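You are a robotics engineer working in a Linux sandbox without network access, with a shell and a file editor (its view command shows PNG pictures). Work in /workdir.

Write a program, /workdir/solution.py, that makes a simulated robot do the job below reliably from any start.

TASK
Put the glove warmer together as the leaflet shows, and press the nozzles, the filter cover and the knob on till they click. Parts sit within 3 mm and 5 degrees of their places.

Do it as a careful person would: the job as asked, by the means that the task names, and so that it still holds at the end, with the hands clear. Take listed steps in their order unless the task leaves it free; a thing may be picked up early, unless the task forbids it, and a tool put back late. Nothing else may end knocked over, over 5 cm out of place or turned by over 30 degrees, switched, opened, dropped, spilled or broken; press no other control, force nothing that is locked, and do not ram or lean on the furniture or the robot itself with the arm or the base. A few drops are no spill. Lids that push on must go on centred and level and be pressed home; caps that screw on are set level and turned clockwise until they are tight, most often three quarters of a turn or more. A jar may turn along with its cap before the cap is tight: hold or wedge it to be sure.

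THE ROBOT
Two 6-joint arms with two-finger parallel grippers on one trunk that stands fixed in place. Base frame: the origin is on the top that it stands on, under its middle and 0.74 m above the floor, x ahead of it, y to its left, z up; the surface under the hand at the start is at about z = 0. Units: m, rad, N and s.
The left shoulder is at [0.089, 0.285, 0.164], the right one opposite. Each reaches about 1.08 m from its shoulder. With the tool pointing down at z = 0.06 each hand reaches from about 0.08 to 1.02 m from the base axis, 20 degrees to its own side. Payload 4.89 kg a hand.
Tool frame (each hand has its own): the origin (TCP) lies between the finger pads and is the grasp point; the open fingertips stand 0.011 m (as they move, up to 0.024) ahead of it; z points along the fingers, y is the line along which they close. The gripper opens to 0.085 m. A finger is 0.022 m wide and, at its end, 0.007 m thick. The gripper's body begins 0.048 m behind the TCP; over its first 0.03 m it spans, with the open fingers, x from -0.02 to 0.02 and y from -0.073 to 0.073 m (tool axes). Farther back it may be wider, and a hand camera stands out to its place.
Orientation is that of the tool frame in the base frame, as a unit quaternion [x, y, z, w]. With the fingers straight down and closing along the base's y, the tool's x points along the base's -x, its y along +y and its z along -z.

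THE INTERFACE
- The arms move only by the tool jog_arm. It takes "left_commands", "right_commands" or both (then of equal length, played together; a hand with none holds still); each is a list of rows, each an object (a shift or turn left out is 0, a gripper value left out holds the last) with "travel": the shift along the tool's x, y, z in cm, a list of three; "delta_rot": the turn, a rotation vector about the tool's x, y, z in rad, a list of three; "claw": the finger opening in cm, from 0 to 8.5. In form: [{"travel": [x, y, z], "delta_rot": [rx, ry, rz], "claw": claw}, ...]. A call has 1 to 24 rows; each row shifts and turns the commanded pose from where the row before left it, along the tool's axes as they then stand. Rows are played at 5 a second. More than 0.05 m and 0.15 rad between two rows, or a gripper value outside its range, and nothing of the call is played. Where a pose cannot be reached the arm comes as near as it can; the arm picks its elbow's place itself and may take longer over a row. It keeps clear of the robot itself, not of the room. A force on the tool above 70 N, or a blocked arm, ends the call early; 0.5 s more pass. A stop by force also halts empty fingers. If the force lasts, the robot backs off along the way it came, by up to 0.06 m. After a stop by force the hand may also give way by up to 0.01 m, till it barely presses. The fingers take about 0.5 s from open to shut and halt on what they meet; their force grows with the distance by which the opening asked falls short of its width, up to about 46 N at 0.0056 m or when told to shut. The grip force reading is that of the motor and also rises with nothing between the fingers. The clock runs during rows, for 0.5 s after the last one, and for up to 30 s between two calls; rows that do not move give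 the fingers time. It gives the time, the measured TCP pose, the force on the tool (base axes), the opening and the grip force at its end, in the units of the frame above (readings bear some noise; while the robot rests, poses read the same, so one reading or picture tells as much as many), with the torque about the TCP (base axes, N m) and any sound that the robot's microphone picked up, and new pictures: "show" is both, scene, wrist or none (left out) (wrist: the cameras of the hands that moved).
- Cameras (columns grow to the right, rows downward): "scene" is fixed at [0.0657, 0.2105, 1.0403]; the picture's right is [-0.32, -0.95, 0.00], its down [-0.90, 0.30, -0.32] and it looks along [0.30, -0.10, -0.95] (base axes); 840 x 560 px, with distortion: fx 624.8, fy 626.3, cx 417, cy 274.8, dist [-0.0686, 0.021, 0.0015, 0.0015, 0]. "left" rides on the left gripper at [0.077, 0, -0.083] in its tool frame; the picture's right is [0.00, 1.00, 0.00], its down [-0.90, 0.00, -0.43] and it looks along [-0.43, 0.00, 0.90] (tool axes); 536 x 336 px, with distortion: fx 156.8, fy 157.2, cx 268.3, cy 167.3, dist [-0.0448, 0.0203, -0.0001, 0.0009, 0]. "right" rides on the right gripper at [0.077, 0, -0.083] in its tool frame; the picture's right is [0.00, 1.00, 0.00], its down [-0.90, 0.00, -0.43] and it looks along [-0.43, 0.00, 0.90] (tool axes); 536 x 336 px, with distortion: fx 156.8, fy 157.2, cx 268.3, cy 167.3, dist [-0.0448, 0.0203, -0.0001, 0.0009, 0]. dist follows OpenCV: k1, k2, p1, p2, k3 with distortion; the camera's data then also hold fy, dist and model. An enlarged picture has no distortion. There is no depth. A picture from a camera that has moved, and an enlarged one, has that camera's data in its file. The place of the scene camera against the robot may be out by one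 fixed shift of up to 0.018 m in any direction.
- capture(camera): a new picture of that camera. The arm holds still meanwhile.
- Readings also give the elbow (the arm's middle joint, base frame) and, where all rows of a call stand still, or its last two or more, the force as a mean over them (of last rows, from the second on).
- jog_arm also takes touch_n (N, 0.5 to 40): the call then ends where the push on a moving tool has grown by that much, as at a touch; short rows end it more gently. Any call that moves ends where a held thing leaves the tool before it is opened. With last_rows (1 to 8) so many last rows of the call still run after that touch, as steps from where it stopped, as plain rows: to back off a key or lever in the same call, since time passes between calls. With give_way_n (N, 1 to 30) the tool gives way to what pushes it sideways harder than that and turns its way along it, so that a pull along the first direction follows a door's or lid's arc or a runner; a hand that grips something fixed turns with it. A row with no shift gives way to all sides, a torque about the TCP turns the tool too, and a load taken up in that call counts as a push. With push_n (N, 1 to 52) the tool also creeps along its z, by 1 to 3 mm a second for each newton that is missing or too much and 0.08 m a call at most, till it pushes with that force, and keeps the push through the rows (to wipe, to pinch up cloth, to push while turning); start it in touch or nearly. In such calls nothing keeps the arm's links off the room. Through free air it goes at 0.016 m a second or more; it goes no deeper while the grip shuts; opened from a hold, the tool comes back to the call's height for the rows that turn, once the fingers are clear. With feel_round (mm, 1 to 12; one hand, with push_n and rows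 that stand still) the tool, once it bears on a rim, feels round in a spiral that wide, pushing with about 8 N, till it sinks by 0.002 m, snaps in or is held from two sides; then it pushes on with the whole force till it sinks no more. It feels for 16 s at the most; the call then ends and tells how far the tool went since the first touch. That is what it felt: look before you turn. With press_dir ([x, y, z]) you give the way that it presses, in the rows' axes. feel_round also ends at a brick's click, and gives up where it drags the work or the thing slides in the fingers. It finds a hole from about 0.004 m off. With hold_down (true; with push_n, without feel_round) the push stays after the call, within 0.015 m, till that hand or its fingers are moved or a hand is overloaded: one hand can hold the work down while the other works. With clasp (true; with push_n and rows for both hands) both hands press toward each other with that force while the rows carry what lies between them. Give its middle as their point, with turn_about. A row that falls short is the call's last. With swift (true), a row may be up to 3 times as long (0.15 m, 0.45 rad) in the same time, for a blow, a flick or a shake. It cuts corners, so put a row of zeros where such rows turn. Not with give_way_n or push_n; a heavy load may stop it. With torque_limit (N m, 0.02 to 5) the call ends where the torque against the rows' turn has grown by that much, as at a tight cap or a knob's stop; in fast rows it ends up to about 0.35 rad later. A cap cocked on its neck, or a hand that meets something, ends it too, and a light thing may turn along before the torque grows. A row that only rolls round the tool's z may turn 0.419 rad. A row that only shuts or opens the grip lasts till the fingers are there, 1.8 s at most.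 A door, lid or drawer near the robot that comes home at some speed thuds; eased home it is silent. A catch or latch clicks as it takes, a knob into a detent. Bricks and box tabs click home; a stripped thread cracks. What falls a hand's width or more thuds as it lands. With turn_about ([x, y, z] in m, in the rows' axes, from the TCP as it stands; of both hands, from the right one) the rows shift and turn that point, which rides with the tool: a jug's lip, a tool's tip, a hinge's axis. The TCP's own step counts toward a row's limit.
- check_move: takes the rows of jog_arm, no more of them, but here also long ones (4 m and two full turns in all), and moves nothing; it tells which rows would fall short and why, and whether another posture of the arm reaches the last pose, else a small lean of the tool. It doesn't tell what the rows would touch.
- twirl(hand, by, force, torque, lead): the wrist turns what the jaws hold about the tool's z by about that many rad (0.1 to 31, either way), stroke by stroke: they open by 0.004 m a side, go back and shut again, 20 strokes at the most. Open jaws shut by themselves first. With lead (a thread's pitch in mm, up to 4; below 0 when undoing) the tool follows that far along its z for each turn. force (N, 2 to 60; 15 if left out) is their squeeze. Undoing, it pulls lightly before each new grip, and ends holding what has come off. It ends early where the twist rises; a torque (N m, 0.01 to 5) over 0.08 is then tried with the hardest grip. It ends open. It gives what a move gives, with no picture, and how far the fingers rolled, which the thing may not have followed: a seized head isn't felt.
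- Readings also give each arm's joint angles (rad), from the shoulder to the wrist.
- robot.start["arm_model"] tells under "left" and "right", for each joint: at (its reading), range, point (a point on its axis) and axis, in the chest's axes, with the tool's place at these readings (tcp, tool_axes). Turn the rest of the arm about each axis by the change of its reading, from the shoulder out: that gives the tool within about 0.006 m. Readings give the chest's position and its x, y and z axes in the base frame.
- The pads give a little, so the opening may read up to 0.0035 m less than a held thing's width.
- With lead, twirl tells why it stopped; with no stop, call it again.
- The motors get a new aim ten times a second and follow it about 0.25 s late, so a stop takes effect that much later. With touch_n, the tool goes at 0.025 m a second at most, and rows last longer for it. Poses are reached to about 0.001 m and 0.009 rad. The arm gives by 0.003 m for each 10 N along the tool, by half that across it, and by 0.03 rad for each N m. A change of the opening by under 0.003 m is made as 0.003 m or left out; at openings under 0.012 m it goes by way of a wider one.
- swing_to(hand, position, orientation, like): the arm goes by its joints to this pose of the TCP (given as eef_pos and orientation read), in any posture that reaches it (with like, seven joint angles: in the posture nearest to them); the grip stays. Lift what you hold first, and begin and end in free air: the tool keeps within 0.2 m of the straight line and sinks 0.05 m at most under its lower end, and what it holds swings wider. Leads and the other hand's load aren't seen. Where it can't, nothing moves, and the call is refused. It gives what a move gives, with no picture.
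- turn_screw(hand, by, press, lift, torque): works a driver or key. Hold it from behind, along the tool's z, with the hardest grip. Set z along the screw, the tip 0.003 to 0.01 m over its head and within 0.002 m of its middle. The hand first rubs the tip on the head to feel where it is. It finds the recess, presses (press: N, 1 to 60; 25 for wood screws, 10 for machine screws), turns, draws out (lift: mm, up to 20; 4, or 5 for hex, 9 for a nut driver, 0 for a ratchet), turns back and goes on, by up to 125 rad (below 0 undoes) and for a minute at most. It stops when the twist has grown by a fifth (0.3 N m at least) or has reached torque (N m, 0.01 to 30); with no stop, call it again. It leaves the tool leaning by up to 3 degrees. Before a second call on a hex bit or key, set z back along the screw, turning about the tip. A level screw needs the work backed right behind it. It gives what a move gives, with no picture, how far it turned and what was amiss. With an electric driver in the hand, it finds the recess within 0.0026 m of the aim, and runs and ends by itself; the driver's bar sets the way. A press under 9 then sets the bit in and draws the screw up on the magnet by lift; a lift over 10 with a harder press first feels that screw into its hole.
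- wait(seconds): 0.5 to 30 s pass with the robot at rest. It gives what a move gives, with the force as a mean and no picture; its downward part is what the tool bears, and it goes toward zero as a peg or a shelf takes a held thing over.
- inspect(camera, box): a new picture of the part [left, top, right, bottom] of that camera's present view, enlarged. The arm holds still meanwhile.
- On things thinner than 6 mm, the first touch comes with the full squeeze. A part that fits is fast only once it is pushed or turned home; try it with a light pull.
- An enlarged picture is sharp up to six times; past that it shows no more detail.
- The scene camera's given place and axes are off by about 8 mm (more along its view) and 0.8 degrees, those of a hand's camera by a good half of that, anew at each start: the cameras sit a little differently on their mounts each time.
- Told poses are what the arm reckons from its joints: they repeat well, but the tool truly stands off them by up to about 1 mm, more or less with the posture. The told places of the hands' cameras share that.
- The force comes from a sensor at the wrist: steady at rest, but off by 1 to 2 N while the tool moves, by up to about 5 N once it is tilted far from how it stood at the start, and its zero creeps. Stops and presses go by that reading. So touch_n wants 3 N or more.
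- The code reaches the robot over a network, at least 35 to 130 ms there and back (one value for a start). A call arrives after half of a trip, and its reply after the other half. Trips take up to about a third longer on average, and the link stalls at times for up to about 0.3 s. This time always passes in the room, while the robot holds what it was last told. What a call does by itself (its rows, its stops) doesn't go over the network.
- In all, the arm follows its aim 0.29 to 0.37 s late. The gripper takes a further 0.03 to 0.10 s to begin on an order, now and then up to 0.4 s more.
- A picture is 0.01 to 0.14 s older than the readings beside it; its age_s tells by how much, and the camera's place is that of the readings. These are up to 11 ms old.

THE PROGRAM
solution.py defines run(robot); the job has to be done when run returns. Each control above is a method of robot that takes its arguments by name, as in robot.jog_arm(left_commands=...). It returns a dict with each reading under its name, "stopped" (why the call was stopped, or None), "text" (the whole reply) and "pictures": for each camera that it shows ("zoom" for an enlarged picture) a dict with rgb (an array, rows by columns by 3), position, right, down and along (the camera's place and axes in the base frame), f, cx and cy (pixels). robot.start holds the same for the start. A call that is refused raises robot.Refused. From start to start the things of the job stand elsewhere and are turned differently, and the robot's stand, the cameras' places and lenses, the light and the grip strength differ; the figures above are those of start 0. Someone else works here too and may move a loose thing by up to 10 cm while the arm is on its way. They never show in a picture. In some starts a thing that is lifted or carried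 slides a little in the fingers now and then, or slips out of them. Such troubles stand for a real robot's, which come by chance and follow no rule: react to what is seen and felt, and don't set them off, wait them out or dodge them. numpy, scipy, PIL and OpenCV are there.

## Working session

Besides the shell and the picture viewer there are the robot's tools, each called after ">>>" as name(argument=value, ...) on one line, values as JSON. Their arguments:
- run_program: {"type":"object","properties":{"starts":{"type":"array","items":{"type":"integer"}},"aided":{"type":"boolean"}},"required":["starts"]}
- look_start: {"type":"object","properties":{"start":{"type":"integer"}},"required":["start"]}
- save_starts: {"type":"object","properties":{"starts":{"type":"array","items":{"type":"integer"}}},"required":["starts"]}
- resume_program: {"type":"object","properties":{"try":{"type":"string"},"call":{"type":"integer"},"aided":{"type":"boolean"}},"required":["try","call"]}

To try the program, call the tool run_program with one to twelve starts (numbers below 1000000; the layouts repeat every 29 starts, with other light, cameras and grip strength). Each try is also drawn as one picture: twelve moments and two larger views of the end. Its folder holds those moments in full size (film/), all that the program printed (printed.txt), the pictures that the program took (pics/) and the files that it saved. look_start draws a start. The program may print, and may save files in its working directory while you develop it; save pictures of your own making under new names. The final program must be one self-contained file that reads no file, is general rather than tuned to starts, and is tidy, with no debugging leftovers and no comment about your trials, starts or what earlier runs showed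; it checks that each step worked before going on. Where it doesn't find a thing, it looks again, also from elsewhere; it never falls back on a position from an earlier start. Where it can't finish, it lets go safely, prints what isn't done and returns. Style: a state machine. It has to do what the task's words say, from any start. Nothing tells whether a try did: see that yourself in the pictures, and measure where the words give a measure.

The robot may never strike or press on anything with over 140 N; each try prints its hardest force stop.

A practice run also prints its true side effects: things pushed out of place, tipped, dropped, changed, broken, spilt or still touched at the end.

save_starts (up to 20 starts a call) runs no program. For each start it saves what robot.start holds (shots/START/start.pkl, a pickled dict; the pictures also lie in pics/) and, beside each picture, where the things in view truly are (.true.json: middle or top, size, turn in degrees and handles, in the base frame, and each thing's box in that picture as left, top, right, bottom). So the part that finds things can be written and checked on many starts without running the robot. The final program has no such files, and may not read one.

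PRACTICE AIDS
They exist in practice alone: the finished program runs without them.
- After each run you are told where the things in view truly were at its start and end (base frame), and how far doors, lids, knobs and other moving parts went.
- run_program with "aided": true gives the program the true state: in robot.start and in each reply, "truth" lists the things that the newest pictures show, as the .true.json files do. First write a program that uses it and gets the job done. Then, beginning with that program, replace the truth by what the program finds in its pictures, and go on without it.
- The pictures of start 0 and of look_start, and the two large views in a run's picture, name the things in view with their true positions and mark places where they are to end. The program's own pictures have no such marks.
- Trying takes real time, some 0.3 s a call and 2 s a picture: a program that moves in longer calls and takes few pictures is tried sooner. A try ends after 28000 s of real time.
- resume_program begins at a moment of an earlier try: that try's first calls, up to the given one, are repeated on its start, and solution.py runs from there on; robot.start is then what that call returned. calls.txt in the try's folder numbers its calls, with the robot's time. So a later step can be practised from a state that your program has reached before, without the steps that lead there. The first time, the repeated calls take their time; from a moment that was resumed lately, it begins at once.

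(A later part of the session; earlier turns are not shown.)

```bash
cd /workdir; cat src/p2_plan.py; cat src/p3_motion.py
```

```text
# ---------------------------------------------------------------------------------------------
# What stands in the room, and how much room an arm has in it
# ---------------------------------------------------------------------------------------------
# A box with the half sizes `half` about `frame`, or a cylinder along its z if `round`.
Solid = namedtuple("Solid", "frame half round margin")
Grip = namedtuple("Grip", "opening load", defaults=(None,))  # load: balls of a held part, tool frame
MAST = Solid(flat_pose(-0.015, 0, 0.5), vec(0.035, 0.035, 0.5), True, 0.03)
MAST_FOOT = Solid(flat_pose(-0.015, 0, 0.05), vec(0.06, 0.06, 0.05), True, 0.015)
FIXTURES = [MAST, MAST_FOOT]
SELF_MARGIN, ARMS_MARGIN = 0.022, 0.04


@dataclass(eq=False)
class Part:
    kind: Kind
    frame: np.ndarray
    step: Step = None  # the step whose place it has taken

    @property
    def foot(self):
        return self.frame[:3, 3]

    @property
    def axis(self):
        return self.frame[:3, 2]

    @property
    def middle(self):
        return self.foot + self.axis * self.kind.height / 2

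    @property
    def upright(self):
        return self.axis[2] > 0.9

    def solid(self):
        half = TRAY_HALF if self.kind is TRAY else (self.kind.radius, self.kind.radius)
        return Solid(pose(self.middle, self.frame[:3, :3]), vec(*half, self.kind.height / 2),
                     self.kind is not TRAY, 0.003)


def block(frame, spot, half, bottom, top, is_round=False, margin=0.001):
    return Solid(frame @ flat_pose(*spot, (bottom + top) / 2), vec(*half, (top - bottom) / 2), is_round, margin)


@dataclass
class World:
    base: np.ndarray = None
    leaflet: np.ndarray = None  # the middle of the sheet's lower edge, with y pointing behind the sheet
    holder: list = field(default_factory=list)  # the places of the tube holder's cups
    parts: list = field(default_factory=list)

    def place_of(self, step):
        return self.base @ flat_pose(*step.spot, step.seat)

    def move_base(self, base):
        """Puts the base, and the parts that sit on it, in a new place."""
        for part in self.parts:
            if part.step:
                part.frame = base @ inverse(self.base) @ part.frame
        self.base = base

    def solids(self, without=None):
        found = FIXTURES + [part.solid() for part in self.parts if part is not without]
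        found += [block(flat_pose(*cup), (0, 0), (0.036, 0.036), 0, 0.006) for cup in self.holder]
        found += [block(flat_pose(*cup), (0, 0), (0.023, 0.023), 0, 0.022, True) for cup in self.holder]
        if self.base is not None:
            found += [block(self.base, (0, 0), BASE_HALF, 0, DECK), block(self.base, FRAME, FRAME_HALF, 0, FRAME_TOP),
                      block(self.base, WELL, (WELL_OUTER,) * 2, 0, WELL_TOP, True),
                      block(self.base, SHAFT, (SHAFT_RADIUS,) * 2, 0, SHAFT_TOP, True)]
            found += [block(self.base, spot, (SOCKET_OUTER,) * 2, 0, SOCKET_TOP, True) for spot in SOCKETS]
        if self.leaflet is not None:
            sheet = self.leaflet @ pose(rotation=turn(-LEAFLET_LEAN * EX))
            found.append(block(sheet, (0, 0.08), (LEAFLET_HALF_WIDTH, 0.08), 0,
                               LEAFLET_HEIGHT / np.cos(LEAFLET_LEAN), margin=0.006))
        return found


def distance_to_solid(solid, points):
    local = np.abs((points - solid.frame[:3, 3]) @ solid.frame[:3, :3])
    if solid.round:
        beyond = np.stack([norm(local[..., :2]), local[..., 2]], -1) - solid.half[1:]
    else:
        beyond = local - solid.half
    return norm(np.maximum(beyond, 0)) + np.minimum(beyond.max(-1), 0) - solid.margin


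def distance_to_rod(rod, points):
    start, end, radius = rod
    along, offset = (end - start)[:, None], points - start[:, None]
    share = np.clip((offset * along).sum(-1) / (along ** 2).sum(-1), 0, 1)
    return norm(offset - share[..., None] * along) - radius


def placed_balls(tools, balls):
    return balls[:, :3] @ tools[:, :3, :3].transpose(0, 2, 1) + tools[:, None, :3, 3], balls[:, 3]


def rod_balls(rods):
    counts = [int(norm(end[0] - start[0]) / (0.6 * radius)) + 2 for start, end, radius in rods]
    centres = [np.linspace(start, end, n, axis=1) for (start, end, _), n in zip(rods, counts)]
    return np.concatenate(centres, 1), np.repeat([rod[2] for rod in rods], counts)


class Space:
    """The room as one arm finds it, with the other arm at rest."""

    def __init__(self, hand, solids, other_joints=None, floor=0.0):
        """Things that aren't among the solids may reach up to `floor`."""
        self.hand, self.solids, self.floor, self.other_rods = hand, solids, floor, []
        if other_joints is not None:
            tools, self.other_rods = arm_rods(OTHER[hand], other_joints)
            tcp, z = tools[:, :3, 3], tools[:, :3, 2]
            self.other_rods.append((tcp - 0.04 * z, tcp - 0.12 * z, 0.09))

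    def clearance(self, joints, grip):
        """The least free distance at each posture."""
        tools, rods = arm_rods(self.hand, joints)
        balls = hand_balls(grip.opening)
        hand, hand_radii = placed_balls(tools, balls if grip.load is None else np.vstack([balls, grip.load]))
        links, link_radii = rod_balls(rods[1:])
        wrist, wrist_radii = rod_balls(rods[6:])
        points, radii = np.concatenate([hand, links], 1), np.r_[hand_radii, link_radii]
        fingers_only = np.r_[np.zeros(PAD_BALLS), np.full(len(radii) - PAD_BALLS, 0.003)]
        free = points[..., 2] - 0.001
        for solid in self.solids:
            free = np.minimum(free, distance_to_solid(solid, points))
        for rod in self.other_rods:
            free = np.minimum(free, distance_to_rod(rod, points) - ARMS_MARGIN)
        free = (free - radii - fingers_only).min(1)
        for solid in self.solids[len(FIXTURES):]:
            free = np.minimum(free, distance_to_solid(solid, rods[2][0]) - SHOULDER_BULGE)
        for rod in rods[:3] + rods[4:5]:
            free = np.minimum(free, (distance_to_rod(rod, hand) - hand_radii).min(1) - SELF_MARGIN)
        free = np.minimum(free, (distance_to_rod(rods[2], wrist) - wrist_radii).min(1) - SELF_MARGIN)
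        return np.minimum(free, (hand[..., 2] - hand_radii).min(1) - self.floor)

    def room_at(self, tools, grip):
        """Joint angles and clearance for tool poses; the clearance is -1 where they are out of reach."""
        joints, valid = backward(self.hand, tools)
        free = np.full(len(joints), -1.0)
        if valid.any():
            free[valid] = self.clearance(joints[valid], grip)
        return joints, free

    def route(self, start, goal, grip):
        """The postures that lead from `start` to `goal` by a short, clear way, or None."""
        ends = np.array([start, goal])
        at_ends = self.clearance(ends, grip)
        stops = self._stops(ends)
        for wanted in (0.015, 0.005):
            def clear(postures):
                from_ends = np.abs(postures[:, None] - ends).max(2)
                needed = np.minimum(wanted, (at_ends - 0.002 + 2 * wanted * from_ends).min(1))
                return self.clearance(postures, grip) > needed

            nodes = np.vstack([ends, stops[clear(stops)]])
            tcp = forward(self.hand, nodes)[0][:, :3, 3]
            costs = norm(tcp[:, None] - tcp) + 0.15 * norm(nodes[:, None] - nodes) + 0.02
            passed = set()
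            for _ in range(500):
                before, path = dijkstra(costs, indices=1, return_predecessors=True)[1], [0]
                while before[path[-1]] >= 0:
                    path.append(before[path[-1]])
                if path[-1] != 1:
                    break
                for leg in (leg for leg in zip(path, path[1:]) if leg not in passed):
                    if not clear(interpolate(self.hand, nodes[list(leg)], 0.012, 0.06)).all():
                        costs[leg] = costs[leg[::-1]] = 0
                        break
                    passed.add(leg)
                else:
                    return nodes[path]
        return None

    def _stops(self, ends):
        """Postures to pass through: above both ends, and scattered over the way between them."""
        tools = forward(self.hand, ends)[0]
        outward = unit((tools[:, :3, 3] - SHOULDER * MIRROR[self.hand]) * vec(1, 1, 0))
        stops = [shifted(tool, rise * EZ + out * away) for tool, away in zip(tools, outward)
                 for rise, out in ((0.025, 0), (0.05, 0), (0.09, 0), (0.14, 0), (0.2, 0), (0.28, 0), (0.1, 0.06), (0.2, 0.1))]
        rng = np.random.default_rng(0)
        for share in rng.uniform(size=40):
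            tool = forward(self.hand, ends[0] + share * (ends[1] - ends[0]))[0][0]
            place = tool[:3, 3] + rng.uniform(0, 0.2) * (outward.mean(0) * rng.uniform(-0.3, 1) + EZ * rng.uniform(0.3, 1.3))
            stops.append(pose(place, tool_axes(heading_of(tool[:3, 0]), rng.uniform(0, 0.5))))
        joints, valid = backward(self.hand, stops)
        return joints[valid]


def interpolate(hand, corners, stride, twist):
    """Postures along straight lines in joint space, no more than about `stride` m and `twist` rad apart."""
    way = [corners[:1]]
    for start, end in zip(corners[:-1], corners[1:]):
        tools = forward(hand, np.linspace(start, end, 9))[0]
        length = 8 * norm(np.diff(tools[:, :3, 3], axis=0)).max()
        angle = 8 * norm(rotvec_of(tools[:-1, :3, :3].transpose(0, 2, 1) @ tools[1:, :3, :3])).max()
        count = max(length / stride, angle / twist, np.abs(end - start).max() / (1.5 * twist))
        if count > 1e-3:
            way.append(np.linspace(start, end, int(count) + 2)[1:])
    return np.concatenate(way)


# ---------------------------------------------------------------------------------------------
# Moving the arms
# ---------------------------------------------------------------------------------------------
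class Trouble(Exception):
    """A step did not go as planned; the state machine decides what to try next."""


class Arms:
    """The robot's controls in terms of poses in the base frame."""

    def __init__(self, robot):
        self.robot, self.readings = robot, robot.start
        self.aim = {hand: self.tool(hand) for hand in HANDS}
        self.clicked = False

    def tool(self, hand):
        return pose(self.readings[f"{hand}_eef_pos"], Rotation.from_quat(self.readings[f"{hand}_orientation"]).as_matrix())

    def joints(self, hand):
        return np.delete(self.readings[f"{hand}_joint angles"], 2)

    def opening(self, hand):
        return self.readings[f"{hand}_finger_gap"]

    def force(self, hand):
        return vec(*self.readings.get(f"{hand}_mean force", self.readings[f"{hand}_force"]))

    def note(self, reply):
        self.readings = reply
        self.clicked |= any(sound in str(reply.get("heard")) for sound in ("snap", "click"))
        return reply["stopped"]

    def rows_to(self, hand, tools):
        steps = [inverse(a) @ b for a, b in zip([self.aim[hand], *tools[:-1]], tools)]
        return [{"travel": (100 * step[:3, 3]).tolist(), "delta_rot": rotvec_of(step[:3, :3]).tolist()} for step in steps]

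    def follow(self, hand, tools, opening=None, **options):
        """Plays one row for each pose; returns why the arm was stopped, or None."""
        for first in range(0, len(tools), 24):
            chunk = tools[first:first + 24]
            rows = self.rows_to(hand, chunk)
            if opening is not None:
                rows[0]["claw"] = 100 * opening
            stopped = self.note(self.robot.jog_arm(**{f"{hand}_commands": rows}, **options))
            miss = inverse(chunk[-1]) @ self.tool(hand)
            arrived = norm(miss[:3, 3]) < 0.004 and norm(rotvec_of(miss[:3, :3])) < 0.03
            self.aim[hand] = chunk[-1] if arrived and not stopped else self.tool(hand)
            if stopped:
                return stopped
        return None

    def line(self, hand, goal, stride=0.03, rest=1, **options):
        """Moves the tool along a straight line, then rests for some rows."""
        start = self.aim[hand]
        shift, twist = goal[:3, 3] - start[:3, 3], rotvec_of(start[:3, :3].T @ goal[:3, :3])
        count = int(max(norm(shift) / stride, norm(twist) / 0.1)) + 1
        tools = [pose(start[:3, 3] + share * shift, start[:3, :3] @ turn(share * twist))
                 for share in np.arange(1, count + 1) / count]
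        return self.follow(hand, tools + [goal] * rest, **options)

    def travel(self, hand, corners, opening=None):
        way = interpolate(hand, corners, 0.04, 0.135)
        tools = list(forward(hand, way)[0])
        return self.follow(hand, tools[1:] + tools[-1:], opening)

    def set_opening(self, hand, opening):
        return self.follow(hand, [self.aim[hand]] * 2, opening)

    def rest(self):
        self.note(self.robot.wait(seconds=0.5))
```

```bash
cd /workdir; cat src/p4_vision.py
```

```text
# ---------------------------------------------------------------------------------------------
# What things look like
# ---------------------------------------------------------------------------------------------
# Colours as (log red/green, log blue/green), in light that gives the table the first tone of wood.
PALETTE = {
    "wood": [(0.32, -0.53), (0.27, -0.44), (0.42, -0.70)],
    "grey": [(0.03, -0.12)],
    "yellow": [(0.14, -0.95), (0.22, -1.5)],
    "orange": [(0.62, -0.75), (0.75, -1.25), (1.0, -1.0)],
    "red": [(0.55, -0.2), (1.2, -0.3)],
    "teal": [(-0.5, -0.12), (-1.0, -0.12)],
    "blue": [(-0.25, 0.25), (-0.5, 0.55)],
}
# pieces: convex point sets with their colours. marks: points on edges in faces that look along +z,
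# each with the direction that leads from the bright side to the dark one.
Shape = namedtuple("Shape", "pieces marks")
NO_MARKS = np.zeros((0, 2, 3))


def lathe(profile, spot=(0, 0)):
    return np.vstack([circle(48) * radius + (*spot, z) for radius, z in profile])


def box_corners(xs, ys, zs):
    return vec(*((x, y, z) for x in xs for y in ys for z in zs))


def ring_marks(radius, z, outward, spot=(0, 0), count=32):
    return np.stack([circle(count) * radius + (*spot, z), circle(count) * outward], 1)


def base_shape():
    sockets = [(lathe([(SOCKET_OUTER, DECK), (SOCKET_OUTER, SOCKET_TOP)], spot), colour)
               for spot, colour in zip(SOCKETS, SOCKET_COLOURS)]
    ticks = []
    for angle in np.radians(np.arange(-30, 211, 30)):
        tick = flat_pose(*SHAFT, DECK, angle)
        ticks += [(apply(tick, vec(radius, side * 0.0006, 0)), side * tick[:3, 1])
                  for radius in (0.024, 0.027) for side in (-1, 1)]
        ticks += [(apply(tick, vec(0.0254 + side * 0.0033, 0, 0)), side * tick[:3, 0]) for side in (-1, 1)]
    return Shape(sockets, np.array(ticks))


def part_shape(kind):
    radius, height, marks = kind.radius, kind.height, NO_MARKS
    if kind is TRAY:
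        corners = box_corners(*((TRAY_CORNER - half, half - TRAY_CORNER) for half in TRAY_HALF), (0,))
        pieces = [np.vstack([lathe([(TRAY_CORNER, 0), (TRAY_CORNER, height)], corner[:2]) for corner in corners])]
    elif kind in TUBES:
        pieces = [lathe([(radius, 0), (radius, height - NECK)]), lathe([(NECK_RADIUS, height - NECK), (NECK_RADIUS, height)])]
        marks = ring_marks(BORE, height, -1)
    elif kind in NOZZLES:
        dome = [(radius * np.cos(a), height - DOME * (1 - np.sin(a))) for a in np.linspace(0, np.pi / 2, 10)]
        pieces = [lathe([(radius, 0)] + dome)]
    else:
        pieces = [lathe([(radius, 0), (radius, height)])]
    if kind is COVER:
        marks = np.vstack([ring_marks(ring + side * COVER_RING_WIDTH / 2, height, -side, count=16)
                           for ring in COVER_RINGS for side in (-1, 1)])
    return Shape([(piece, kind.colour) for piece in pieces], marks)


def leaflet_shape():
    top = LEAFLET_HEIGHT * vec(0, np.tan(LEAFLET_LEAN), 1)
    corners = [side * LEAFLET_HALF_WIDTH * EX + share * top for side in (-1, 1) for share in (0, 1)]
    return Shape([(np.array(corners), "white")], NO_MARKS)


def hand_pieces(opening):
    """Convex point sets, in the tool frame, that cover the hand as its camera sees it."""
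    half, tip = opening / 2, fingertip(opening)
    pieces = [box_corners((-0.02, 0.02), (-0.073, 0.073), (-0.06, -0.048))]
    for side in (-1, 1):
        sections = [box_corners((-wide, wide), (side * inner, side * outer), (z,)) for wide, inner, outer, z in (
            (0.011, half, half + 0.008, tip), (0.011, half, half + 0.014, tip - 0.037),
            (0.015, half, half + 0.028, tip - 0.04), (0.02, 0.006, 0.062 + 0.15 * opening, -0.055))]
        pieces += [np.vstack(pair) for pair in zip(sections, sections[1:])]
    return pieces


BASE_SHAPE, LEAFLET_SHAPE = base_shape(), leaflet_shape()
SHAPES = {step.kind: part_shape(step.kind) for step in STEPS}


# ---------------------------------------------------------------------------------------------
# Pictures
# ---------------------------------------------------------------------------------------------
def told_frame(picture):
    axes = np.column_stack([picture[name] for name in ("right", "down", "along")])
    return pose(picture["position"], Rotation.from_matrix(axes).as_matrix())


@dataclass
class Camera:
    mount: np.ndarray  # its told frame in the tool frame
    lens: dict  # the data of its plain pictures
    correction: np.ndarray = field(default_factory=pose)  # its true frame in the told one
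    calibrated: bool = False
    table: np.ndarray = None  # the table's colour in its pictures

    def box_around(self, tool, points):
        """The part of the plain picture to enlarge so as to see those of the points that are in it."""
        size = vec(*self.lens["rgb"].shape[1::-1])
        local = apply(inverse(tool @ self.mount @ self.correction), points)
        flat = local[:, :2] / np.maximum(local[:, 2:], 0.005)
        radial = np.minimum((flat ** 2).sum(1, keepdims=True), 3)
        flat *= np.polyval([*self.lens["dist"][1::-1], 1], radial)
        pixels = np.clip(flat * self.lens["f"] + (self.lens["cx"], self.lens["cy"]), 0, size)
        half = size / 2 * np.clip(((np.ptp(pixels, axis=0) + 12) / size).max(), 1 / 6, 1)
        middle = np.clip((pixels.min(0) + pixels.max(0)) / 2, half, size - half)
        return np.r_[middle - half, middle + half].round().astype(int).tolist()


class View:
    """An undistorted picture of a hand camera."""

    def __init__(self, camera, picture, opening):
        self.camera, self.told, self.opening = camera, told_frame(picture), opening
        self.tool = self.told @ inverse(camera.mount)
        self.rgb = cv2.GaussianBlur(picture["rgb"].astype(np.float32), (0, 0), 0.8)
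        self.focal, self.centre = picture["f"], vec(picture["cx"], picture["cy"])
        self.masks = {}
        if camera.table is None:
            tone = np.log(self.rgb + 8)
            wooden = norm(tone[..., ::2] - tone[..., 1:2] - PALETTE["wood"][0]) < 0.22
            camera.table = np.median(self.rgb[wooden & (self.open_area() > 0)], 0)

    @property
    def frame(self):
        return self.told @ self.camera.correction

    @property
    def eye(self):
        return self.frame[:3, 3]

    def project(self, points):
        """The pixels and depths of points."""
        local = apply(inverse(self.frame), points)
        depth = np.maximum(local[..., 2], 0.005)
        return local[..., :2] / depth[..., None] * self.focal + self.centre, depth

    def sample(self, image, pixels, outside=0.0):
        places = np.clip(pixels, -1e4, 1e4).astype(np.float32).reshape(len(pixels), -1, 2)
        values = cv2.remap(image, places, None, cv2.INTER_LINEAR, borderValue=(outside,) * 3)
        return values.reshape(pixels.shape[:-1] + image.shape[2:])

    def mask(self, colour):
        """How surely each pixel has this colour, from 0 to 1."""
        if not self.masks:
            tone = np.log(self.rgb + 8) - np.log(self.camera.table + 8).astype(np.float32)
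            chroma = tone[..., ::2] - tone[..., 1:2] + np.float32(PALETTE["wood"][0])
            away = {name: np.min([norm(chroma - np.float32(tone)) for tone in tones], 0) for name, tones in PALETTE.items()}
            second = np.sort(list(away.values()), 0)[:2]
            for name, distance in away.items():
                self.masks[name] = np.clip(0.5 + (second.sum(0) - 2 * np.minimum(distance, second[1])
                                                  - np.maximum(distance - second[1], 0)) / 0.16, 0, 1)
            self.masks["white"] = self.masks["grey"] * np.minimum(np.exp(tone[..., 1]) / 1.3, 1)
        return self.masks[colour]

    def open_area(self, screens=()):
        """1 where neither the hand nor any of the convex point sets `screens` covers the picture."""
        area = np.ones(self.rgb.shape[:2], np.float32)
        for points in [apply(self.tool, piece) for piece in hand_pieces(self.opening)] + list(screens):
            pixels, depth = self.project(points)
            if depth.max() > 0.02:
                cv2.fillConvexPoly(area, cv2.convexHull(np.clip(pixels, -2e4, 2e4).astype(np.int32)), 0)
        return cv2.erode(area, np.ones((7, 7), np.uint8), borderValue=0)


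# ---------------------------------------------------------------------------------------------
# Fitting a shape to the edges in pictures
# ---------------------------------------------------------------------------------------------
# support: the share of the edges in sight that were found; sight: the share that was in sight.
Fit = namedtuple("Fit", "frame support sight")


def outline(view, points, count=72):
    """Points on the outline of a convex point set, the outward normals there, and its polygon."""
    pixels, depth = view.project(points)
    corners = cv2.convexHull(pixels.astype(np.float32), returnPoints=False)[:, 0]
    following = np.roll(corners, -1)
    sides = pixels[following] - pixels[corners]
    run = np.r_[0, np.cumsum(norm(sides) * (depth[corners] + depth[following]))]
    place = np.interp((np.arange(count) + 0.5) / count * run[-1], run, np.arange(len(run)))
    side, share = place.astype(int), place[:, None] % 1
    normals = unit(sides[side]) @ vec((0, -1), (1, 0))
    return points[corners[side]] * (1 - share) + points[following[side]] * share, normals, pixels[corners]


def expected_edges(view, shape, frame, with_marks):
    """Yields the points, picture normals and inner colour (None for marks) of the shape's edges."""
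    outlines = [outline(view, apply(frame, piece)) for piece, _ in shape.pieces]
    for (points, normals, polygon), (_, colour) in zip(outlines, shape.pieces):
        beyond, bare = view.project(points)[0] + 2 * normals, np.ones(len(points), bool)
        for other in (other.astype(np.float32) for _, _, other in outlines if other is not polygon):
            bare &= [cv2.pointPolygonTest(other, pixel, False) < 0 for pixel in beyond.tolist()]
        yield points[bare], normals[bare], colour
    if with_marks and len(shape.marks):
        points, across = apply(frame, shape.marks[:, 0]), shape.marks[:, 1] @ frame[:3, :3].T
        along = view.project(points + 1e-4 * np.cross(across, frame[:3, 2]))[0] - view.project(points)[0]
        facing = unit(view.eye - points) @ frame[:3, 2] > 0.3
        yield points[facing], (unit(along) @ vec((0, -1), (1, 0)))[facing], None


def edge_offsets(view, points, normals, colour, reach):
    """How far out along its normal the edge near each point lies (m; nan where there is none)."""
    pixels, depth = view.project(points)
    scale = depth / view.focal
    span = np.clip(reach / scale, 2.0, 60)
    steps = np.arange(-2 * int(span.max()) - 10, 2 * int(span.max()) + 11) / 2
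    lines = pixels[:, None] + steps[:, None] * normals[:, None]
    sideways = normals[:, None, ::-1] * (1, -1)
    profile = sum(view.sample(view.rgb, lines + offset * sideways, np.nan) for offset in (-1, 0, 1)) / 3
    slope = gaussian_filter1d(profile, 1.5, 1, order=1)
    if colour is None:
        strength = -slope.mean(2) / (gaussian_filter1d(profile.mean(2), 3, 1) + 20) * 40
        weight = np.ones_like(strength)
    else:
        inside = view.sample(view.mask(colour), lines)
        inner, outer = np.roll(inside, 6, 1), np.roll(inside, -6, 1)
        strength, weight = norm(slope), (inner - outer) / (inner + 0.3)
    peak = (strength >= np.roll(strength, 1, 1)) & (strength > np.roll(strength, -1, 1))
    usable = peak & (np.abs(steps) <= span[:, None]) & (weight > 0.15) & (strength > 1)
    merit = np.where(usable, np.sqrt(np.abs(strength)) * weight * (1 - 0.5 * (steps / span[:, None]) ** 2), 0)
    best, rows = np.clip(merit.argmax(1), 1, None), np.arange(len(points))
    before, at, after = (strength[rows, best + offset] for offset in (-1, 0, 1))
    fraction = 0.5 * (before - after) / np.minimum(before - 2 * at + after, -1e-6)
    return np.where(usable.any(1), (steps[best] + fraction / 2) * scale, np.nan)


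def measure(view, area, shape, frame, reach):
    """Edge points in sight, the ways that move them along their normals, their offsets, and their share."""
    found, total = [(np.zeros((0, 3)), np.zeros((0, 3)), np.zeros(0))], 0
    for points, normals, colour in expected_edges(view, shape, frame, reach < 0.0025):
        total += len(points)
        seen = view.sample(area, view.project(points)[0]) > 0.99 if len(points) else []
        if np.any(seen):
            points, normals = points[seen], normals[seen]
            slant = ((view.project(points)[0] - view.centre) / view.focal * normals).sum(1)
            ways = np.column_stack([normals, -slant]) @ view.frame[:3, :3].T
            found.append((points, ways, edge_offsets(view, points, normals, colour, reach)))
    points, ways, offsets = map(np.concatenate, zip(*found))
    return points, ways, offsets, len(points) / max(total, 1)


def leverage(points, ways, pivot):
    """The change of each edge offset for a shift along, and a turn about, each axis of `pivot`."""
    return np.column_stack([ways @ pivot[:3, :3], np.cross(points - pivot[:3, 3], ways) @ pivot[:3, :3]])


def fit(views, shape, frame, pivot, slack, reach, areas=None, camera_slack=(0,) * 6):
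    """Moves `frame` until the shape's edges meet those in the views, which must lie within `reach`.

    `slack` tells how freely it may shift along and turn about the axes of `pivot`. With `camera_slack`
    the mounting of the views' camera is corrected too.
    """
    areas = areas or [view.open_area() for view in views]
    slack, change = np.r_[slack, camera_slack], np.zeros(12)
    start, camera = inverse(pivot) @ frame, views[0].camera
    mounting = camera.correction
    reaches = [r for r in reach * 0.62 ** np.arange(12) if r > 0.0012] + [0.0012] * 2
    for reach in reaches:
        measures = [measure(view, area, shape, frame, reach) for view, area in zip(views, areas)]
        levers = np.vstack([np.hstack([leverage(points, ways, pivot), -leverage(points, ways, view.frame)])
                            for view, (points, ways, _, _) in zip(views, measures)]) * slack
        offsets = np.concatenate([offsets for _, _, offsets, _ in measures])
        levers, found = levers[np.isfinite(offsets)], offsets[np.isfinite(offsets)]
        if len(found) < 8:
            return Fit(frame, 0.0, max(sight for *_, sight in measures))
        step, trust = np.zeros(12), 20 * len(views) / len(offsets) / 0.0002 ** 2
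        for tolerance in np.maximum(reach * vec(1, 0.6, 0.4, 0.3), 0.0007):
            weighted = levers.T * trust / (1 + ((found - levers @ step) / tolerance) ** 2) ** 2
            step = np.linalg.solve(weighted @ levers + np.eye(12), weighted @ found - change)
        change += step
        moved = change * slack
        frame = pivot @ pose(moved[:3], turn(moved[3:6])) @ start
        camera.correction = mounting @ pose(moved[6:9], turn(moved[9:]))
    blur = np.mean([norm(view.eye - frame[:3, 3]) / view.focal for view in views])
    agreeing = np.abs(found - levers @ step) < 0.0005 + 0.6 * blur
    return Fit(frame, agreeing.sum() / len(offsets), max(sight for *_, sight in measures))


# ---------------------------------------------------------------------------------------------
# Searching the table
# ---------------------------------------------------------------------------------------------
CELL = 0.004
TABLE_GRID = np.stack(np.meshgrid(np.arange(-0.1, 0.76, CELL), np.arange(-0.66, 0.8, CELL), [0.0], indexing="ij"), -1)[:, :, 0]
# A cue: points of a thing, all at one height, where a colour counts for it, or against it if weight < 0.
Cue = namedtuple("Cue", "colour weight points")


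class TableMap:
    """The colours that a set of views shows in level planes over the table."""

    def __init__(self, views, areas):
        self.views, self.areas, self.planes = views, areas, {}

    def plane(self, colour, z):
        key = colour, round(z, 3)
        if key not in self.planes:
            total, count = 0, 0
            for view, area in zip(self.views, self.areas):
                pixels = view.project(TABLE_GRID + z * EZ)[0]
                seen = view.sample(area, pixels)
                total, count = total + seen * view.sample(view.mask(colour), pixels), count + seen
            self.planes[key] = total / np.maximum(count, 1)
        return self.planes[key]

    def search(self, cues, headings, count, apart, least):
        """The level poses at which the cues match best, with their scores."""
        scores = []
        for heading in headings:
            score = 0
            for cue in cues:
                cells = np.round(cue.points @ turn(heading * EZ).T / CELL).astype(int)[:, :2]
                middle = np.abs(cells).max(0)
                kernel = np.zeros(2 * middle + 1, np.float32)
                np.add.at(kernel, tuple((cells + middle).T), cue.weight / len(cells))
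                score = score + cv2.filter2D(self.plane(cue.colour, cue.points[0, 2]), -1, kernel,
                                             borderType=cv2.BORDER_CONSTANT)
            scores.append(score)
        best, chosen, found = np.max(scores, 0), np.argmax(scores, 0), []
        while len(found) < count and best.max() > least:
            cell = np.unravel_index(best.argmax(), best.shape)
            found.append((flat_pose(*TABLE_GRID[cell], headings[chosen[cell]]), best[cell]))
            best[norm(TABLE_GRID - TABLE_GRID[cell]) < apart] = 0
        return found


def row_of(xs, y, z):
    return box_corners(xs, (y,), (z,))


def base_cues():
    along = np.linspace(-0.14, 0.14, 15)
    rims = [Cue(colour, 0.25, circle(16) * (SOCKET_OUTER - 0.0025) + (*spot, SOCKET_TOP))
            for spot, colour in zip(SOCKETS, SOCKET_COLOURS)]
    return rims + [Cue("grey", 0.4, row_of(along, -0.04, DECK)), Cue("grey", -0.2, row_of(along, 0.11, DECK))]


def leaflet_cues():
    along, slope = np.linspace(-1, 1, 21) * (LEAFLET_HALF_WIDTH - 0.006), np.tan(LEAFLET_LEAN)
    beside = (-LEAFLET_HALF_WIDTH - 0.012, LEAFLET_HALF_WIDTH + 0.012)
    return [Cue("grey", 0.4, row_of(along, 0.008 * slope, 0.008)), Cue("grey", -0.4, row_of(along, -0.008, 0)),
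            Cue("white", 0.3, row_of(along, 0.12 * slope, 0.12)), Cue("white", 0.3, row_of(along, 0.24 * slope, 0.24)),
            Cue("grey", -0.1, row_of(beside, 0.008 * slope, 0.008))]
```

```bash
cd /workdir; cat aided.py; cat t1.py; cat col1.py
```

```text
import pickle,time,traceback
from t1 import *
PARK={h:backward(h,pose(vec(.7,.42,.42)*MIRROR[h],tool_axes(np.pi)))[0][0] for h in HANDS}
PARK['right']=backward('right',pose(vec(.45,-.5,.35),tool_axes(np.pi)))[0][0]
def extra(r):
    std=('stopped','text','time','truth','pictures','chest position','chest axes')
    return {k:v for k,v in r.items() if k not in std and not any(k.endswith(e) for e in('eef_pos','orientation','_force','torque','finger_gap','angles','elbow','of','mean force'))}
class Job:
    def __init__(s,robot):
        s.robot=robot; s.a=Arms(robot); s.shots=[]; s.things=robot.start['truth']; s.w=world_of(s.things); s.ctx={}
        note=s.a.note
        def n2(r):
            e=extra(r)
            if r.get('heard') or r['stopped'] and 'as much as was asked' not in r['stopped']: print('   >>',r['time'],r['stopped'],r.get('heard'))
            return note(r)
        s.a.note=n2
    def look(s,h,c=None,rad=.05,tag=''):
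        T=s.a.tool(h)
        if c is None: box=[0,0,536,336]
        else:
            v=apply(inverse(T@CAMERA_IN_TOOL),c); u=v[:2]/v[2]*157+[268,167]; k=norm(v)/v[2]; hh=min(167,max(28,rad/v[2]*157*k)); ww=hh*1.6
            u=np.clip(u,[ww,hh],[536-ww,336-hh]); box=[int(u[0]-ww),int(u[1]-hh),int(u[0]+ww),int(u[1]+hh)]
        a=s.robot.inspect(camera=h,box=box)
        s.shots.append(dict(tag=tag,hand=h,tool=T,pic=a['pictures']['zoom'],truth=a.get('truth'),gap=s.a.opening(h),**s.ctx))
        return a['truth']
    def space(s,h,without=None,other=None): return Space(h,s.w.solids(without),s.a.joints(OTHER[h]) if other is None else other)
    def goto(s,h,q,grip,without=None):
        if q.shape==(4,4): q=backward(h,q)[0][0]
        r=s.space(h,without).route(s.a.joints(h),q,grip)
        if r is None: raise Trouble('no route')
        st=s.a.travel(h,r,None if grip.load is not None else grip.opening)
        if st: raise Trouble(st)
    def park(s,h):
        if abs(s.a.joints(h)-PARK[h]).max()>.02: s.goto(h,PARK[h],Grip(.085))
    def plan(s,part,step):
        k=part.kind; goal=s.w.place_of(step); best=[]
        H=np.radians([0,180]) if k is TRAY else np.radians(np.arange(0,360,10))
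        for h in HANDS:
            sp=Space(h,s.w.solids(part),PARK[OTHER[h]])
            for lean in np.radians((0,10,20,30,40,50,60)):
                G=[grasp(k,a,lean) for a in H]
                def sweep(fr,op,ups):
                    f=np.full(len(H),.012)
                    for u in ups[::-1]:
                        q,c=sp.room_at([shifted(fr@g,u*EZ) for g in G],Grip(op)); f=np.minimum(f,c)
                    return q,f
                qp,fp=sweep(part.frame,2*k.radius+.018,(0,.02,.045)); qs,fs=sweep(goal,2*k.radius+.01,(0,.03,.06))
                for i in np.where(fp>-.002)[0]:
                    for j in np.where(fs>-.002)[0]:
                        cost=-100*(fp[i]+fs[j])+lean*(1.5 if step.clicks else .7)+.15*abs(qp[i]-qs[j]).sum()+.1*(abs(qp[i,5])+abs(qs[j,5]))
                        best.append((cost,h,lean,H[i],H[j],fp[i],fs[j]))
        return min(best)
    def sync(s,truth):
        w=world_of(truth)
        for p in w.parts:
            same=[o for o in s.w.parts if o.kind is p.kind]
            if any(norm(o.foot[:2]-p.foot[:2])<.004 for o in same): continue
            cand=[o for o in same if not o.step and not any(n.kind is o.kind and norm(o.foot[:2]-n.foot[:2])<.004 for n in w.parts)]
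            if len(same)<sum(t.kind is p.kind for t in STEPS): s.w.parts.append(p); print('new',p.kind.name)
            elif cand:
                o=min(cand,key=lambda o:norm(o.foot-p.foot)); print('MOVED',p.kind.name,o.foot,p.foot,s.a.readings['time']); o.frame=p.frame
        if w.base is not None and norm(w.base[:2,3]-s.w.base[:2,3])>.0015: print('BASE MOVED',w.base[:2,3]-s.w.base[:2,3]); s.w.move_base(w.base)
        if w.leaflet is not None: s.w.leaflet=w.leaflet
    def true_of(s,truth,k,near):
        c=[t for t in truth if t['name'] in k.name]
        return min(c,key=lambda t:norm(t['centre']-near)) if c else None
    def step(s,step):
        a=s.a;k=step.kind; s.ctx=dict(step=STEPS.index(step))
        for attempt in range(4):
            ps=[p for p in s.w.parts if p.kind is k and not p.step]
            part=max(ps,key=lambda p:p.foot[0])
            cost,h,lean,hp,hs,fp,fs=s.plan(part,step)
            print(k.name,h,np.degrees([lean,hp,hs]).round(),round(fp,3),round(fs,3),'t',a.readings['time'])
            s.park(OTHER[h]); G=grasp(k,hp,lean); op=2*k.radius+.018
            was=part.foot.copy()
            s.goto(h,shifted(part.frame@G,.045*EZ),Grip(op))
            s.sync(s.look(h,tag='wide'))
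            if norm(part.foot-was)<.004: break
        s.look(h,part.middle,.05,'pre')
        st=a.line(h,part.frame@G,.012)
        a.set_opening(h,0); T=a.tool(h)
        print('  gap',a.opening(h),a.readings[h+'_finger_force'],a.force(h))
        held=inverse(G); b=part_balls(k); grip=Grip(2*k.radius,np.c_[apply(held,b[:,:3]),b[:,3]])
        if a.line(h,shifted(a.aim[h],.03*EZ),.012): raise Trouble('lift')
        goal=s.w.place_of(step)@grasp(k,hs,lean); rise=step.mouth-step.seat
        back=-unit(goal[:3,0]*[1,1,0])
        s.goto(h,shifted(goal,(rise+.03)*EZ+back*(.025 if lean<.2 else 0)),grip,part)
        tr=s.look(h,tag='heldwide')
        mid=apply(a.tool(h)@held,vec(0,0,k.height/2))
        s.look(h,mid,.055,'held')
        t=s.true_of(tr,k,mid); off=t['centre']-mid; print('  in hand off',(a.tool(h)[:3,:3].T@off*1000).round(1),t['tilt'],a.opening(h))
        wb=world_of(tr).base
        if wb is not None and norm(wb[:2,3]-s.w.base[:2,3])>.0015: print('BASE MOVED'); s.w.move_base(wb); goal=s.w.place_of(step)@grasp(k,hs,lean)
        if k in NOZZLES:
            u=s.true_of(tr,LONG_TUBE if k is ORANGE_NOZZLE else SHORT_TUBE,s.w.place_of(step)[:3,3]); goal=shifted(goal,(u['centre']-s.w.place_of(step)[:3,3])*[1,1,0])
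        if norm(off)>.002: goal=shifted(goal,-off)
        a.line(h,shifted(goal,(rise+.006)*EZ),.02,rest=2); f0=a.force(h)
        def rep(tag): print('  ',tag,((a.tool(h)[:3,3]-goal[:3,3])*1000).round(1),(a.force(h)-f0).round(1),a.readings[h+'_torque'],a.opening(h))
        a.line(h,shifted(goal,-.004*EZ),.002,rest=0,touch_n=4); rep('touch')
        if (a.tool(h)-goal)[2,3]>(.009 if k in NOZZLES else .003):
            a.line(h,shifted(goal,-.004*EZ),.002,rest=0,touch_n=7); rep('touch2')
        def press(lim,deep):
            g=a.tool(h); z0=g[2,3]
            for i in range(30):
                g=shifted(g,-.002*EZ); a.follow(h,[g]*2); a.aim[h]=g
                if a.clicked or a.force(h)[2]-f0[2]>lim or z0-a.tool(h)[2,3]>deep: break
            rep('press'); a.line(h,shifted(a.tool(h),.0*EZ),.003,rest=2)
        if step.clicks:
            a.clicked=False; press(35,.011 if k in NOZZLES else .003)
        a.set_opening(h,2*k.radius+.01)
        a.line(h,shifted(a.aim[h],.045*EZ),.02)
        if step.clicks and not a.clicked:
            print('  top press')
            T=pose(s.w.place_of(step)[:3,3]+(k.height+fingertip(0)+.011)*EZ,tool_axes(heading_of(goal[:3,0]),0))
            a.line(h,shifted(T,.03*EZ)); a.set_opening(h,0); a.line(h,T,rest=2); f0=a.force(h)
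            a.line(h,shifted(T,-.014*EZ),.002,rest=0,touch_n=4); press(55,.01); a.line(h,shifted(a.aim[h],.03*EZ),.02); a.set_opening(h,.06)
        tr=s.look(h,s.w.place_of(step)[:3,3]+k.height/2*EZ,.05,'after')
        t=s.true_of(tr,k,s.w.place_of(step)[:3,3])
        print('  placed',(apply(inverse(s.w.base),vec(*t['centre']))[:2]-step.spot).round(4),t['foot_top_z'],t['tilt'],t['yaw'])
        part.frame=s.w.place_of(step); part.step=step
    def run(s):
        a=s.a
        for h in HANDS:
            if a.joints(h)[4]<0:
                T=forward(h,PARK[h])[0][0]
                a.note(s.robot.swing_to(hand=h,position=T[:3,3].tolist(),orientation=Rotation.from_matrix(T[:3,:3]).as_quat().tolist(),like=np.insert(PARK[h],2,0).tolist())); a.aim[h]=a.tool(h)
        if s.w.leaflet is None: s.w.leaflet=flat_pose(.47,.15,0,-np.pi/2)
        s.park('right')
        for h,p,hd,ln in (('left',(.42,.42,.27),190,35),('right',(.33,-.1,.25),180,25)):
            s.park(OTHER[h]); s.goto(h,pose(p,tool_axes(np.radians(hd),np.radians(ln))),Grip(.085))
            tr=s.look(h,tag='survey'); s.sync(tr); s.look(h,vec(.3,p[1],0),.2,'survey2')
            s.w.holder=[tuple(p.foot[:2]) for p in s.w.parts if p.kind in TUBES]
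        for st in STEPS: s.step(st)
        s.park('right');s.park('left')
def run(robot):
    j=Job(robot)
    try: j.run()
    except Exception:
        print(traceback.format_exc()[-600:])
        j.a.rest();j.a.rest()
        for h in HANDS: print(h,j.a.tool(h)[:3,3],j.a.opening(h)); print([(t['name'],t['centre'],t['tilt']) for t in j.look(h,tag='fail') if t['tilt']>3])
    pickle.dump(j.shots,open('shots.pkl','wb'))
    print(' '*1500+'.')
import json,pickle,time
from main import *
KINDS={('air filter',28):FILTER,('filter cover',20):COVER,('timer knob',20):KNOB,('drip tray',20):TRAY,('long tube',154):LONG_TUBE,('short tube',99):SHORT_TUBE,('nozzle',60):ORANGE_NOZZLE,('nozzle',48):TEAL_NOZZLE}
def world_of(things):
    w=World()
    for t in things:
        c=t['centre'];yaw=np.radians(t['yaw'])
        if t['name']=='warmer base': w.base=flat_pose(c[0],c[1],0,yaw)
        elif t['name']=='leaflet':
            if yaw<0: w.leaflet=flat_pose(c[0],c[1],0,yaw)@flat_pose(0,-.0965)
        else:
            k=KINDS.get((t['name'],round(t['size'][2]*1000)))
            if k: 
                w.parts.append(Part(k,flat_pose(c[0],c[1],t['foot_top_z'][0],yaw)))
                if k in TUBES: w.holder.append(tuple(c[:2]))
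    return w
def start_things(s):
    th={}
    for c in ['scene','left','right']:
        for t in json.load(open(f'/workdir/shots/{s}/pics/000_{c}.true.json'))['things']:
            th[(t['name'],tuple(t['centre']))]=t
    return list(th.values())
def grasp(kind,heading,lean):
    tip=fingertip(2*kind.radius)
    h=kind.reach+tip*np.cos(lean)+.011*abs(np.sin(lean))
    return pose((0,0,h),tool_axes(heading,lean))
if __name__=='__main__':
  park={h:backward(h,pose(vec(.7,.42,.42)*MIRROR[h],tool_axes(np.pi)))[0] for h in HANDS}
  print(park)
  H=np.radians(np.arange(0,360,10))
  for s in range(29):
    w=world_of(start_things(s))
    for name,part in [('filter',[p for p in w.parts if p.kind is FILTER]),('short',sorted([p for p in w.parts if p.kind is SHORT_TUBE],key=lambda p:p.foot[0]))]:
        if not part: continue
        part=part[0]
        if name=='short': w.parts=[p for p in w.parts if p.kind not in TUBES+(FILTER,COVER)]
        out=''
        for hand in HANDS:
            sp=Space(hand,w.solids(part),park[OTHER[hand]])
            out+=' '+hand
            for lean in (0,15,30,40,50,60):
                T=[part.frame@grasp(part.kind,h,np.radians(lean)) for h in H]
                g=Grip(2*part.kind.radius+.02)
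                f=np.minimum(sp.room_at(T,g,part.solid())[1],sp.room_at([shifted(t,.04*EZ) for t in T],g)[1])
                out+=f' {max(-99,f.max()*1000):3.0f}@{np.degrees(H[f.argmax()]):3.0f}'
        print(s,name.ljust(6),out)
import pickle,traceback
from t1 import *
PARK={h:backward(h,pose(vec(.7,.42,.42)*MIRROR[h],tool_axes(np.pi)))[0][0] for h in HANDS}
PARK['right']=backward('right',pose(vec(.45,-.5,.35),tool_axes(np.pi)))[0][0]
def run(robot):
    a=Arms(robot); w=world_of(robot.start['truth']); shots=[]
    cams={h:Camera(inverse(a.tool(h))@told_frame(robot.start['pictures'][h]),robot.start['pictures'][h]) for h in HANDS}
    def space(h,floor=0): return Space(h,w.solids(),a.joints(OTHER[h]),floor)
    def goto(h,q,floor=0):
        r=space(h,floor).route(a.joints(h),q,Grip(.085)); st=a.travel(h,r); a.rest()
    def snap(h,pts,tag):
        box=[0,0,536,336] if pts is None else cams[h].box_around(a.tool(h),pts)
        r=robot.inspect(camera=h,box=box); shots.append(dict(tag=tag,hand=h,tool=a.tool(h),pic=r['pictures']['zoom'],truth=r['truth'],gap=a.opening(h))); return r['truth']
    def vantage(h,target,dist,heading,lean,floor=0):
        C=[(hd,ln) for hd in np.radians(np.arange(0,360,10)) for ln in np.radians(np.arange(-20,81,10))]
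        T=[]
        for hd,ln in C:
            R=tool_axes(hd,ln); T.append(pose(target-dist*R[:,2]-R@CAMERA_IN_TOOL[:3,3],R))
        q,f=space(h,floor).room_at(T,Grip(.085)); C=np.array(C)
        cost=abs(wrap(C[:,0]-np.radians(heading)))*.5+abs(C[:,1]-np.radians(lean))+100*(f<.015)
        i=cost.argmin(); print(h,target.round(2),np.degrees(C[i]).round(),round(f[i],3))
        if f[i]<.01: return False
        goto(h,q[i],floor); return True
    try:
        for h in HANDS: a.line(h,shifted(a.aim[h],(.42-a.aim[h][2,3])*EZ))
        if a.joints('left')[4]<0:
            T=forward('left',PARK['left'])[0][0]
            a.note(robot.swing_to(hand='left',position=T[:3,3].tolist(),orientation=Rotation.from_matrix(T[:3,:3]).as_quat().tolist(),like=np.insert(PARK['left'],2,0).tolist())); a.aim['left']=a.tool('left')
        goto('left',PARK['left']); th={}
        for y,hd,ln in ((-.22,230,0),(-.07,260,0),(.08,270,0),(.23,270,-10),(.36,270,-20),(.48,270,-20)):
            t=vec(.3,y,0); vantage('right',t,.42,hd,ln,.28)
            for x in snap('right',box_corners((.08,.52),(y-.16,y+.16),(0,)),'over')+(snap('right',None,'wide') if abs(y-.15)<.1 else []): th[(x['name'],tuple(x['centre']))]=x
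        w2=world_of(list(th.values())); w.parts,w.holder,w.leaflet,w.base=w2.parts,w2.holder,w2.leaflet,w2.base
        bp=apply(w.base,box_corners((-.14,.14),(-.065,.065),(DECK,SOCKET_TOP)))
        for h,hs in (('right',(20,290,200,110)),('left',(290,200,110,20))):
            goto(OTHER[h],PARK[OTHER[h]])
            for hd,d in zip(hs,(.24,.17,.24,.17)):
                if vantage(h,w.base[:3,3]+DECK*EZ,d,hd,10): snap(h,bp,'base')
            for k in ((KNOB,TRAY,ORANGE_NOZZLE,TEAL_NOZZLE) if h=='right' else (FILTER,COVER,LONG_TUBE,SHORT_TUBE)) if robot.start['left_eef_pos'][0]>0 else ():
                p=max([p for p in w.parts if p.kind is k],key=lambda p:p.foot[0]*(k is SHORT_TUBE)-p.foot[1]*(h=='right'))
                for hd,ln,d in (((150,65,.16),(270,10,.16)) if h=='right' else ((270,65,.18),(200,10,.17))):
                    if vantage(h,p.middle,d+(k is LONG_TUBE)*.04,hd,ln): snap(h,apply(p.frame,np.vstack([x for x,_ in SHAPES[k].pieces])),k.name)
    except Exception: print(traceback.format_exc()[-800:])
    pickle.dump(dict(shots=shots,cams=cams),open('shots.pkl','wb')); print(' '*1500+'.')
```

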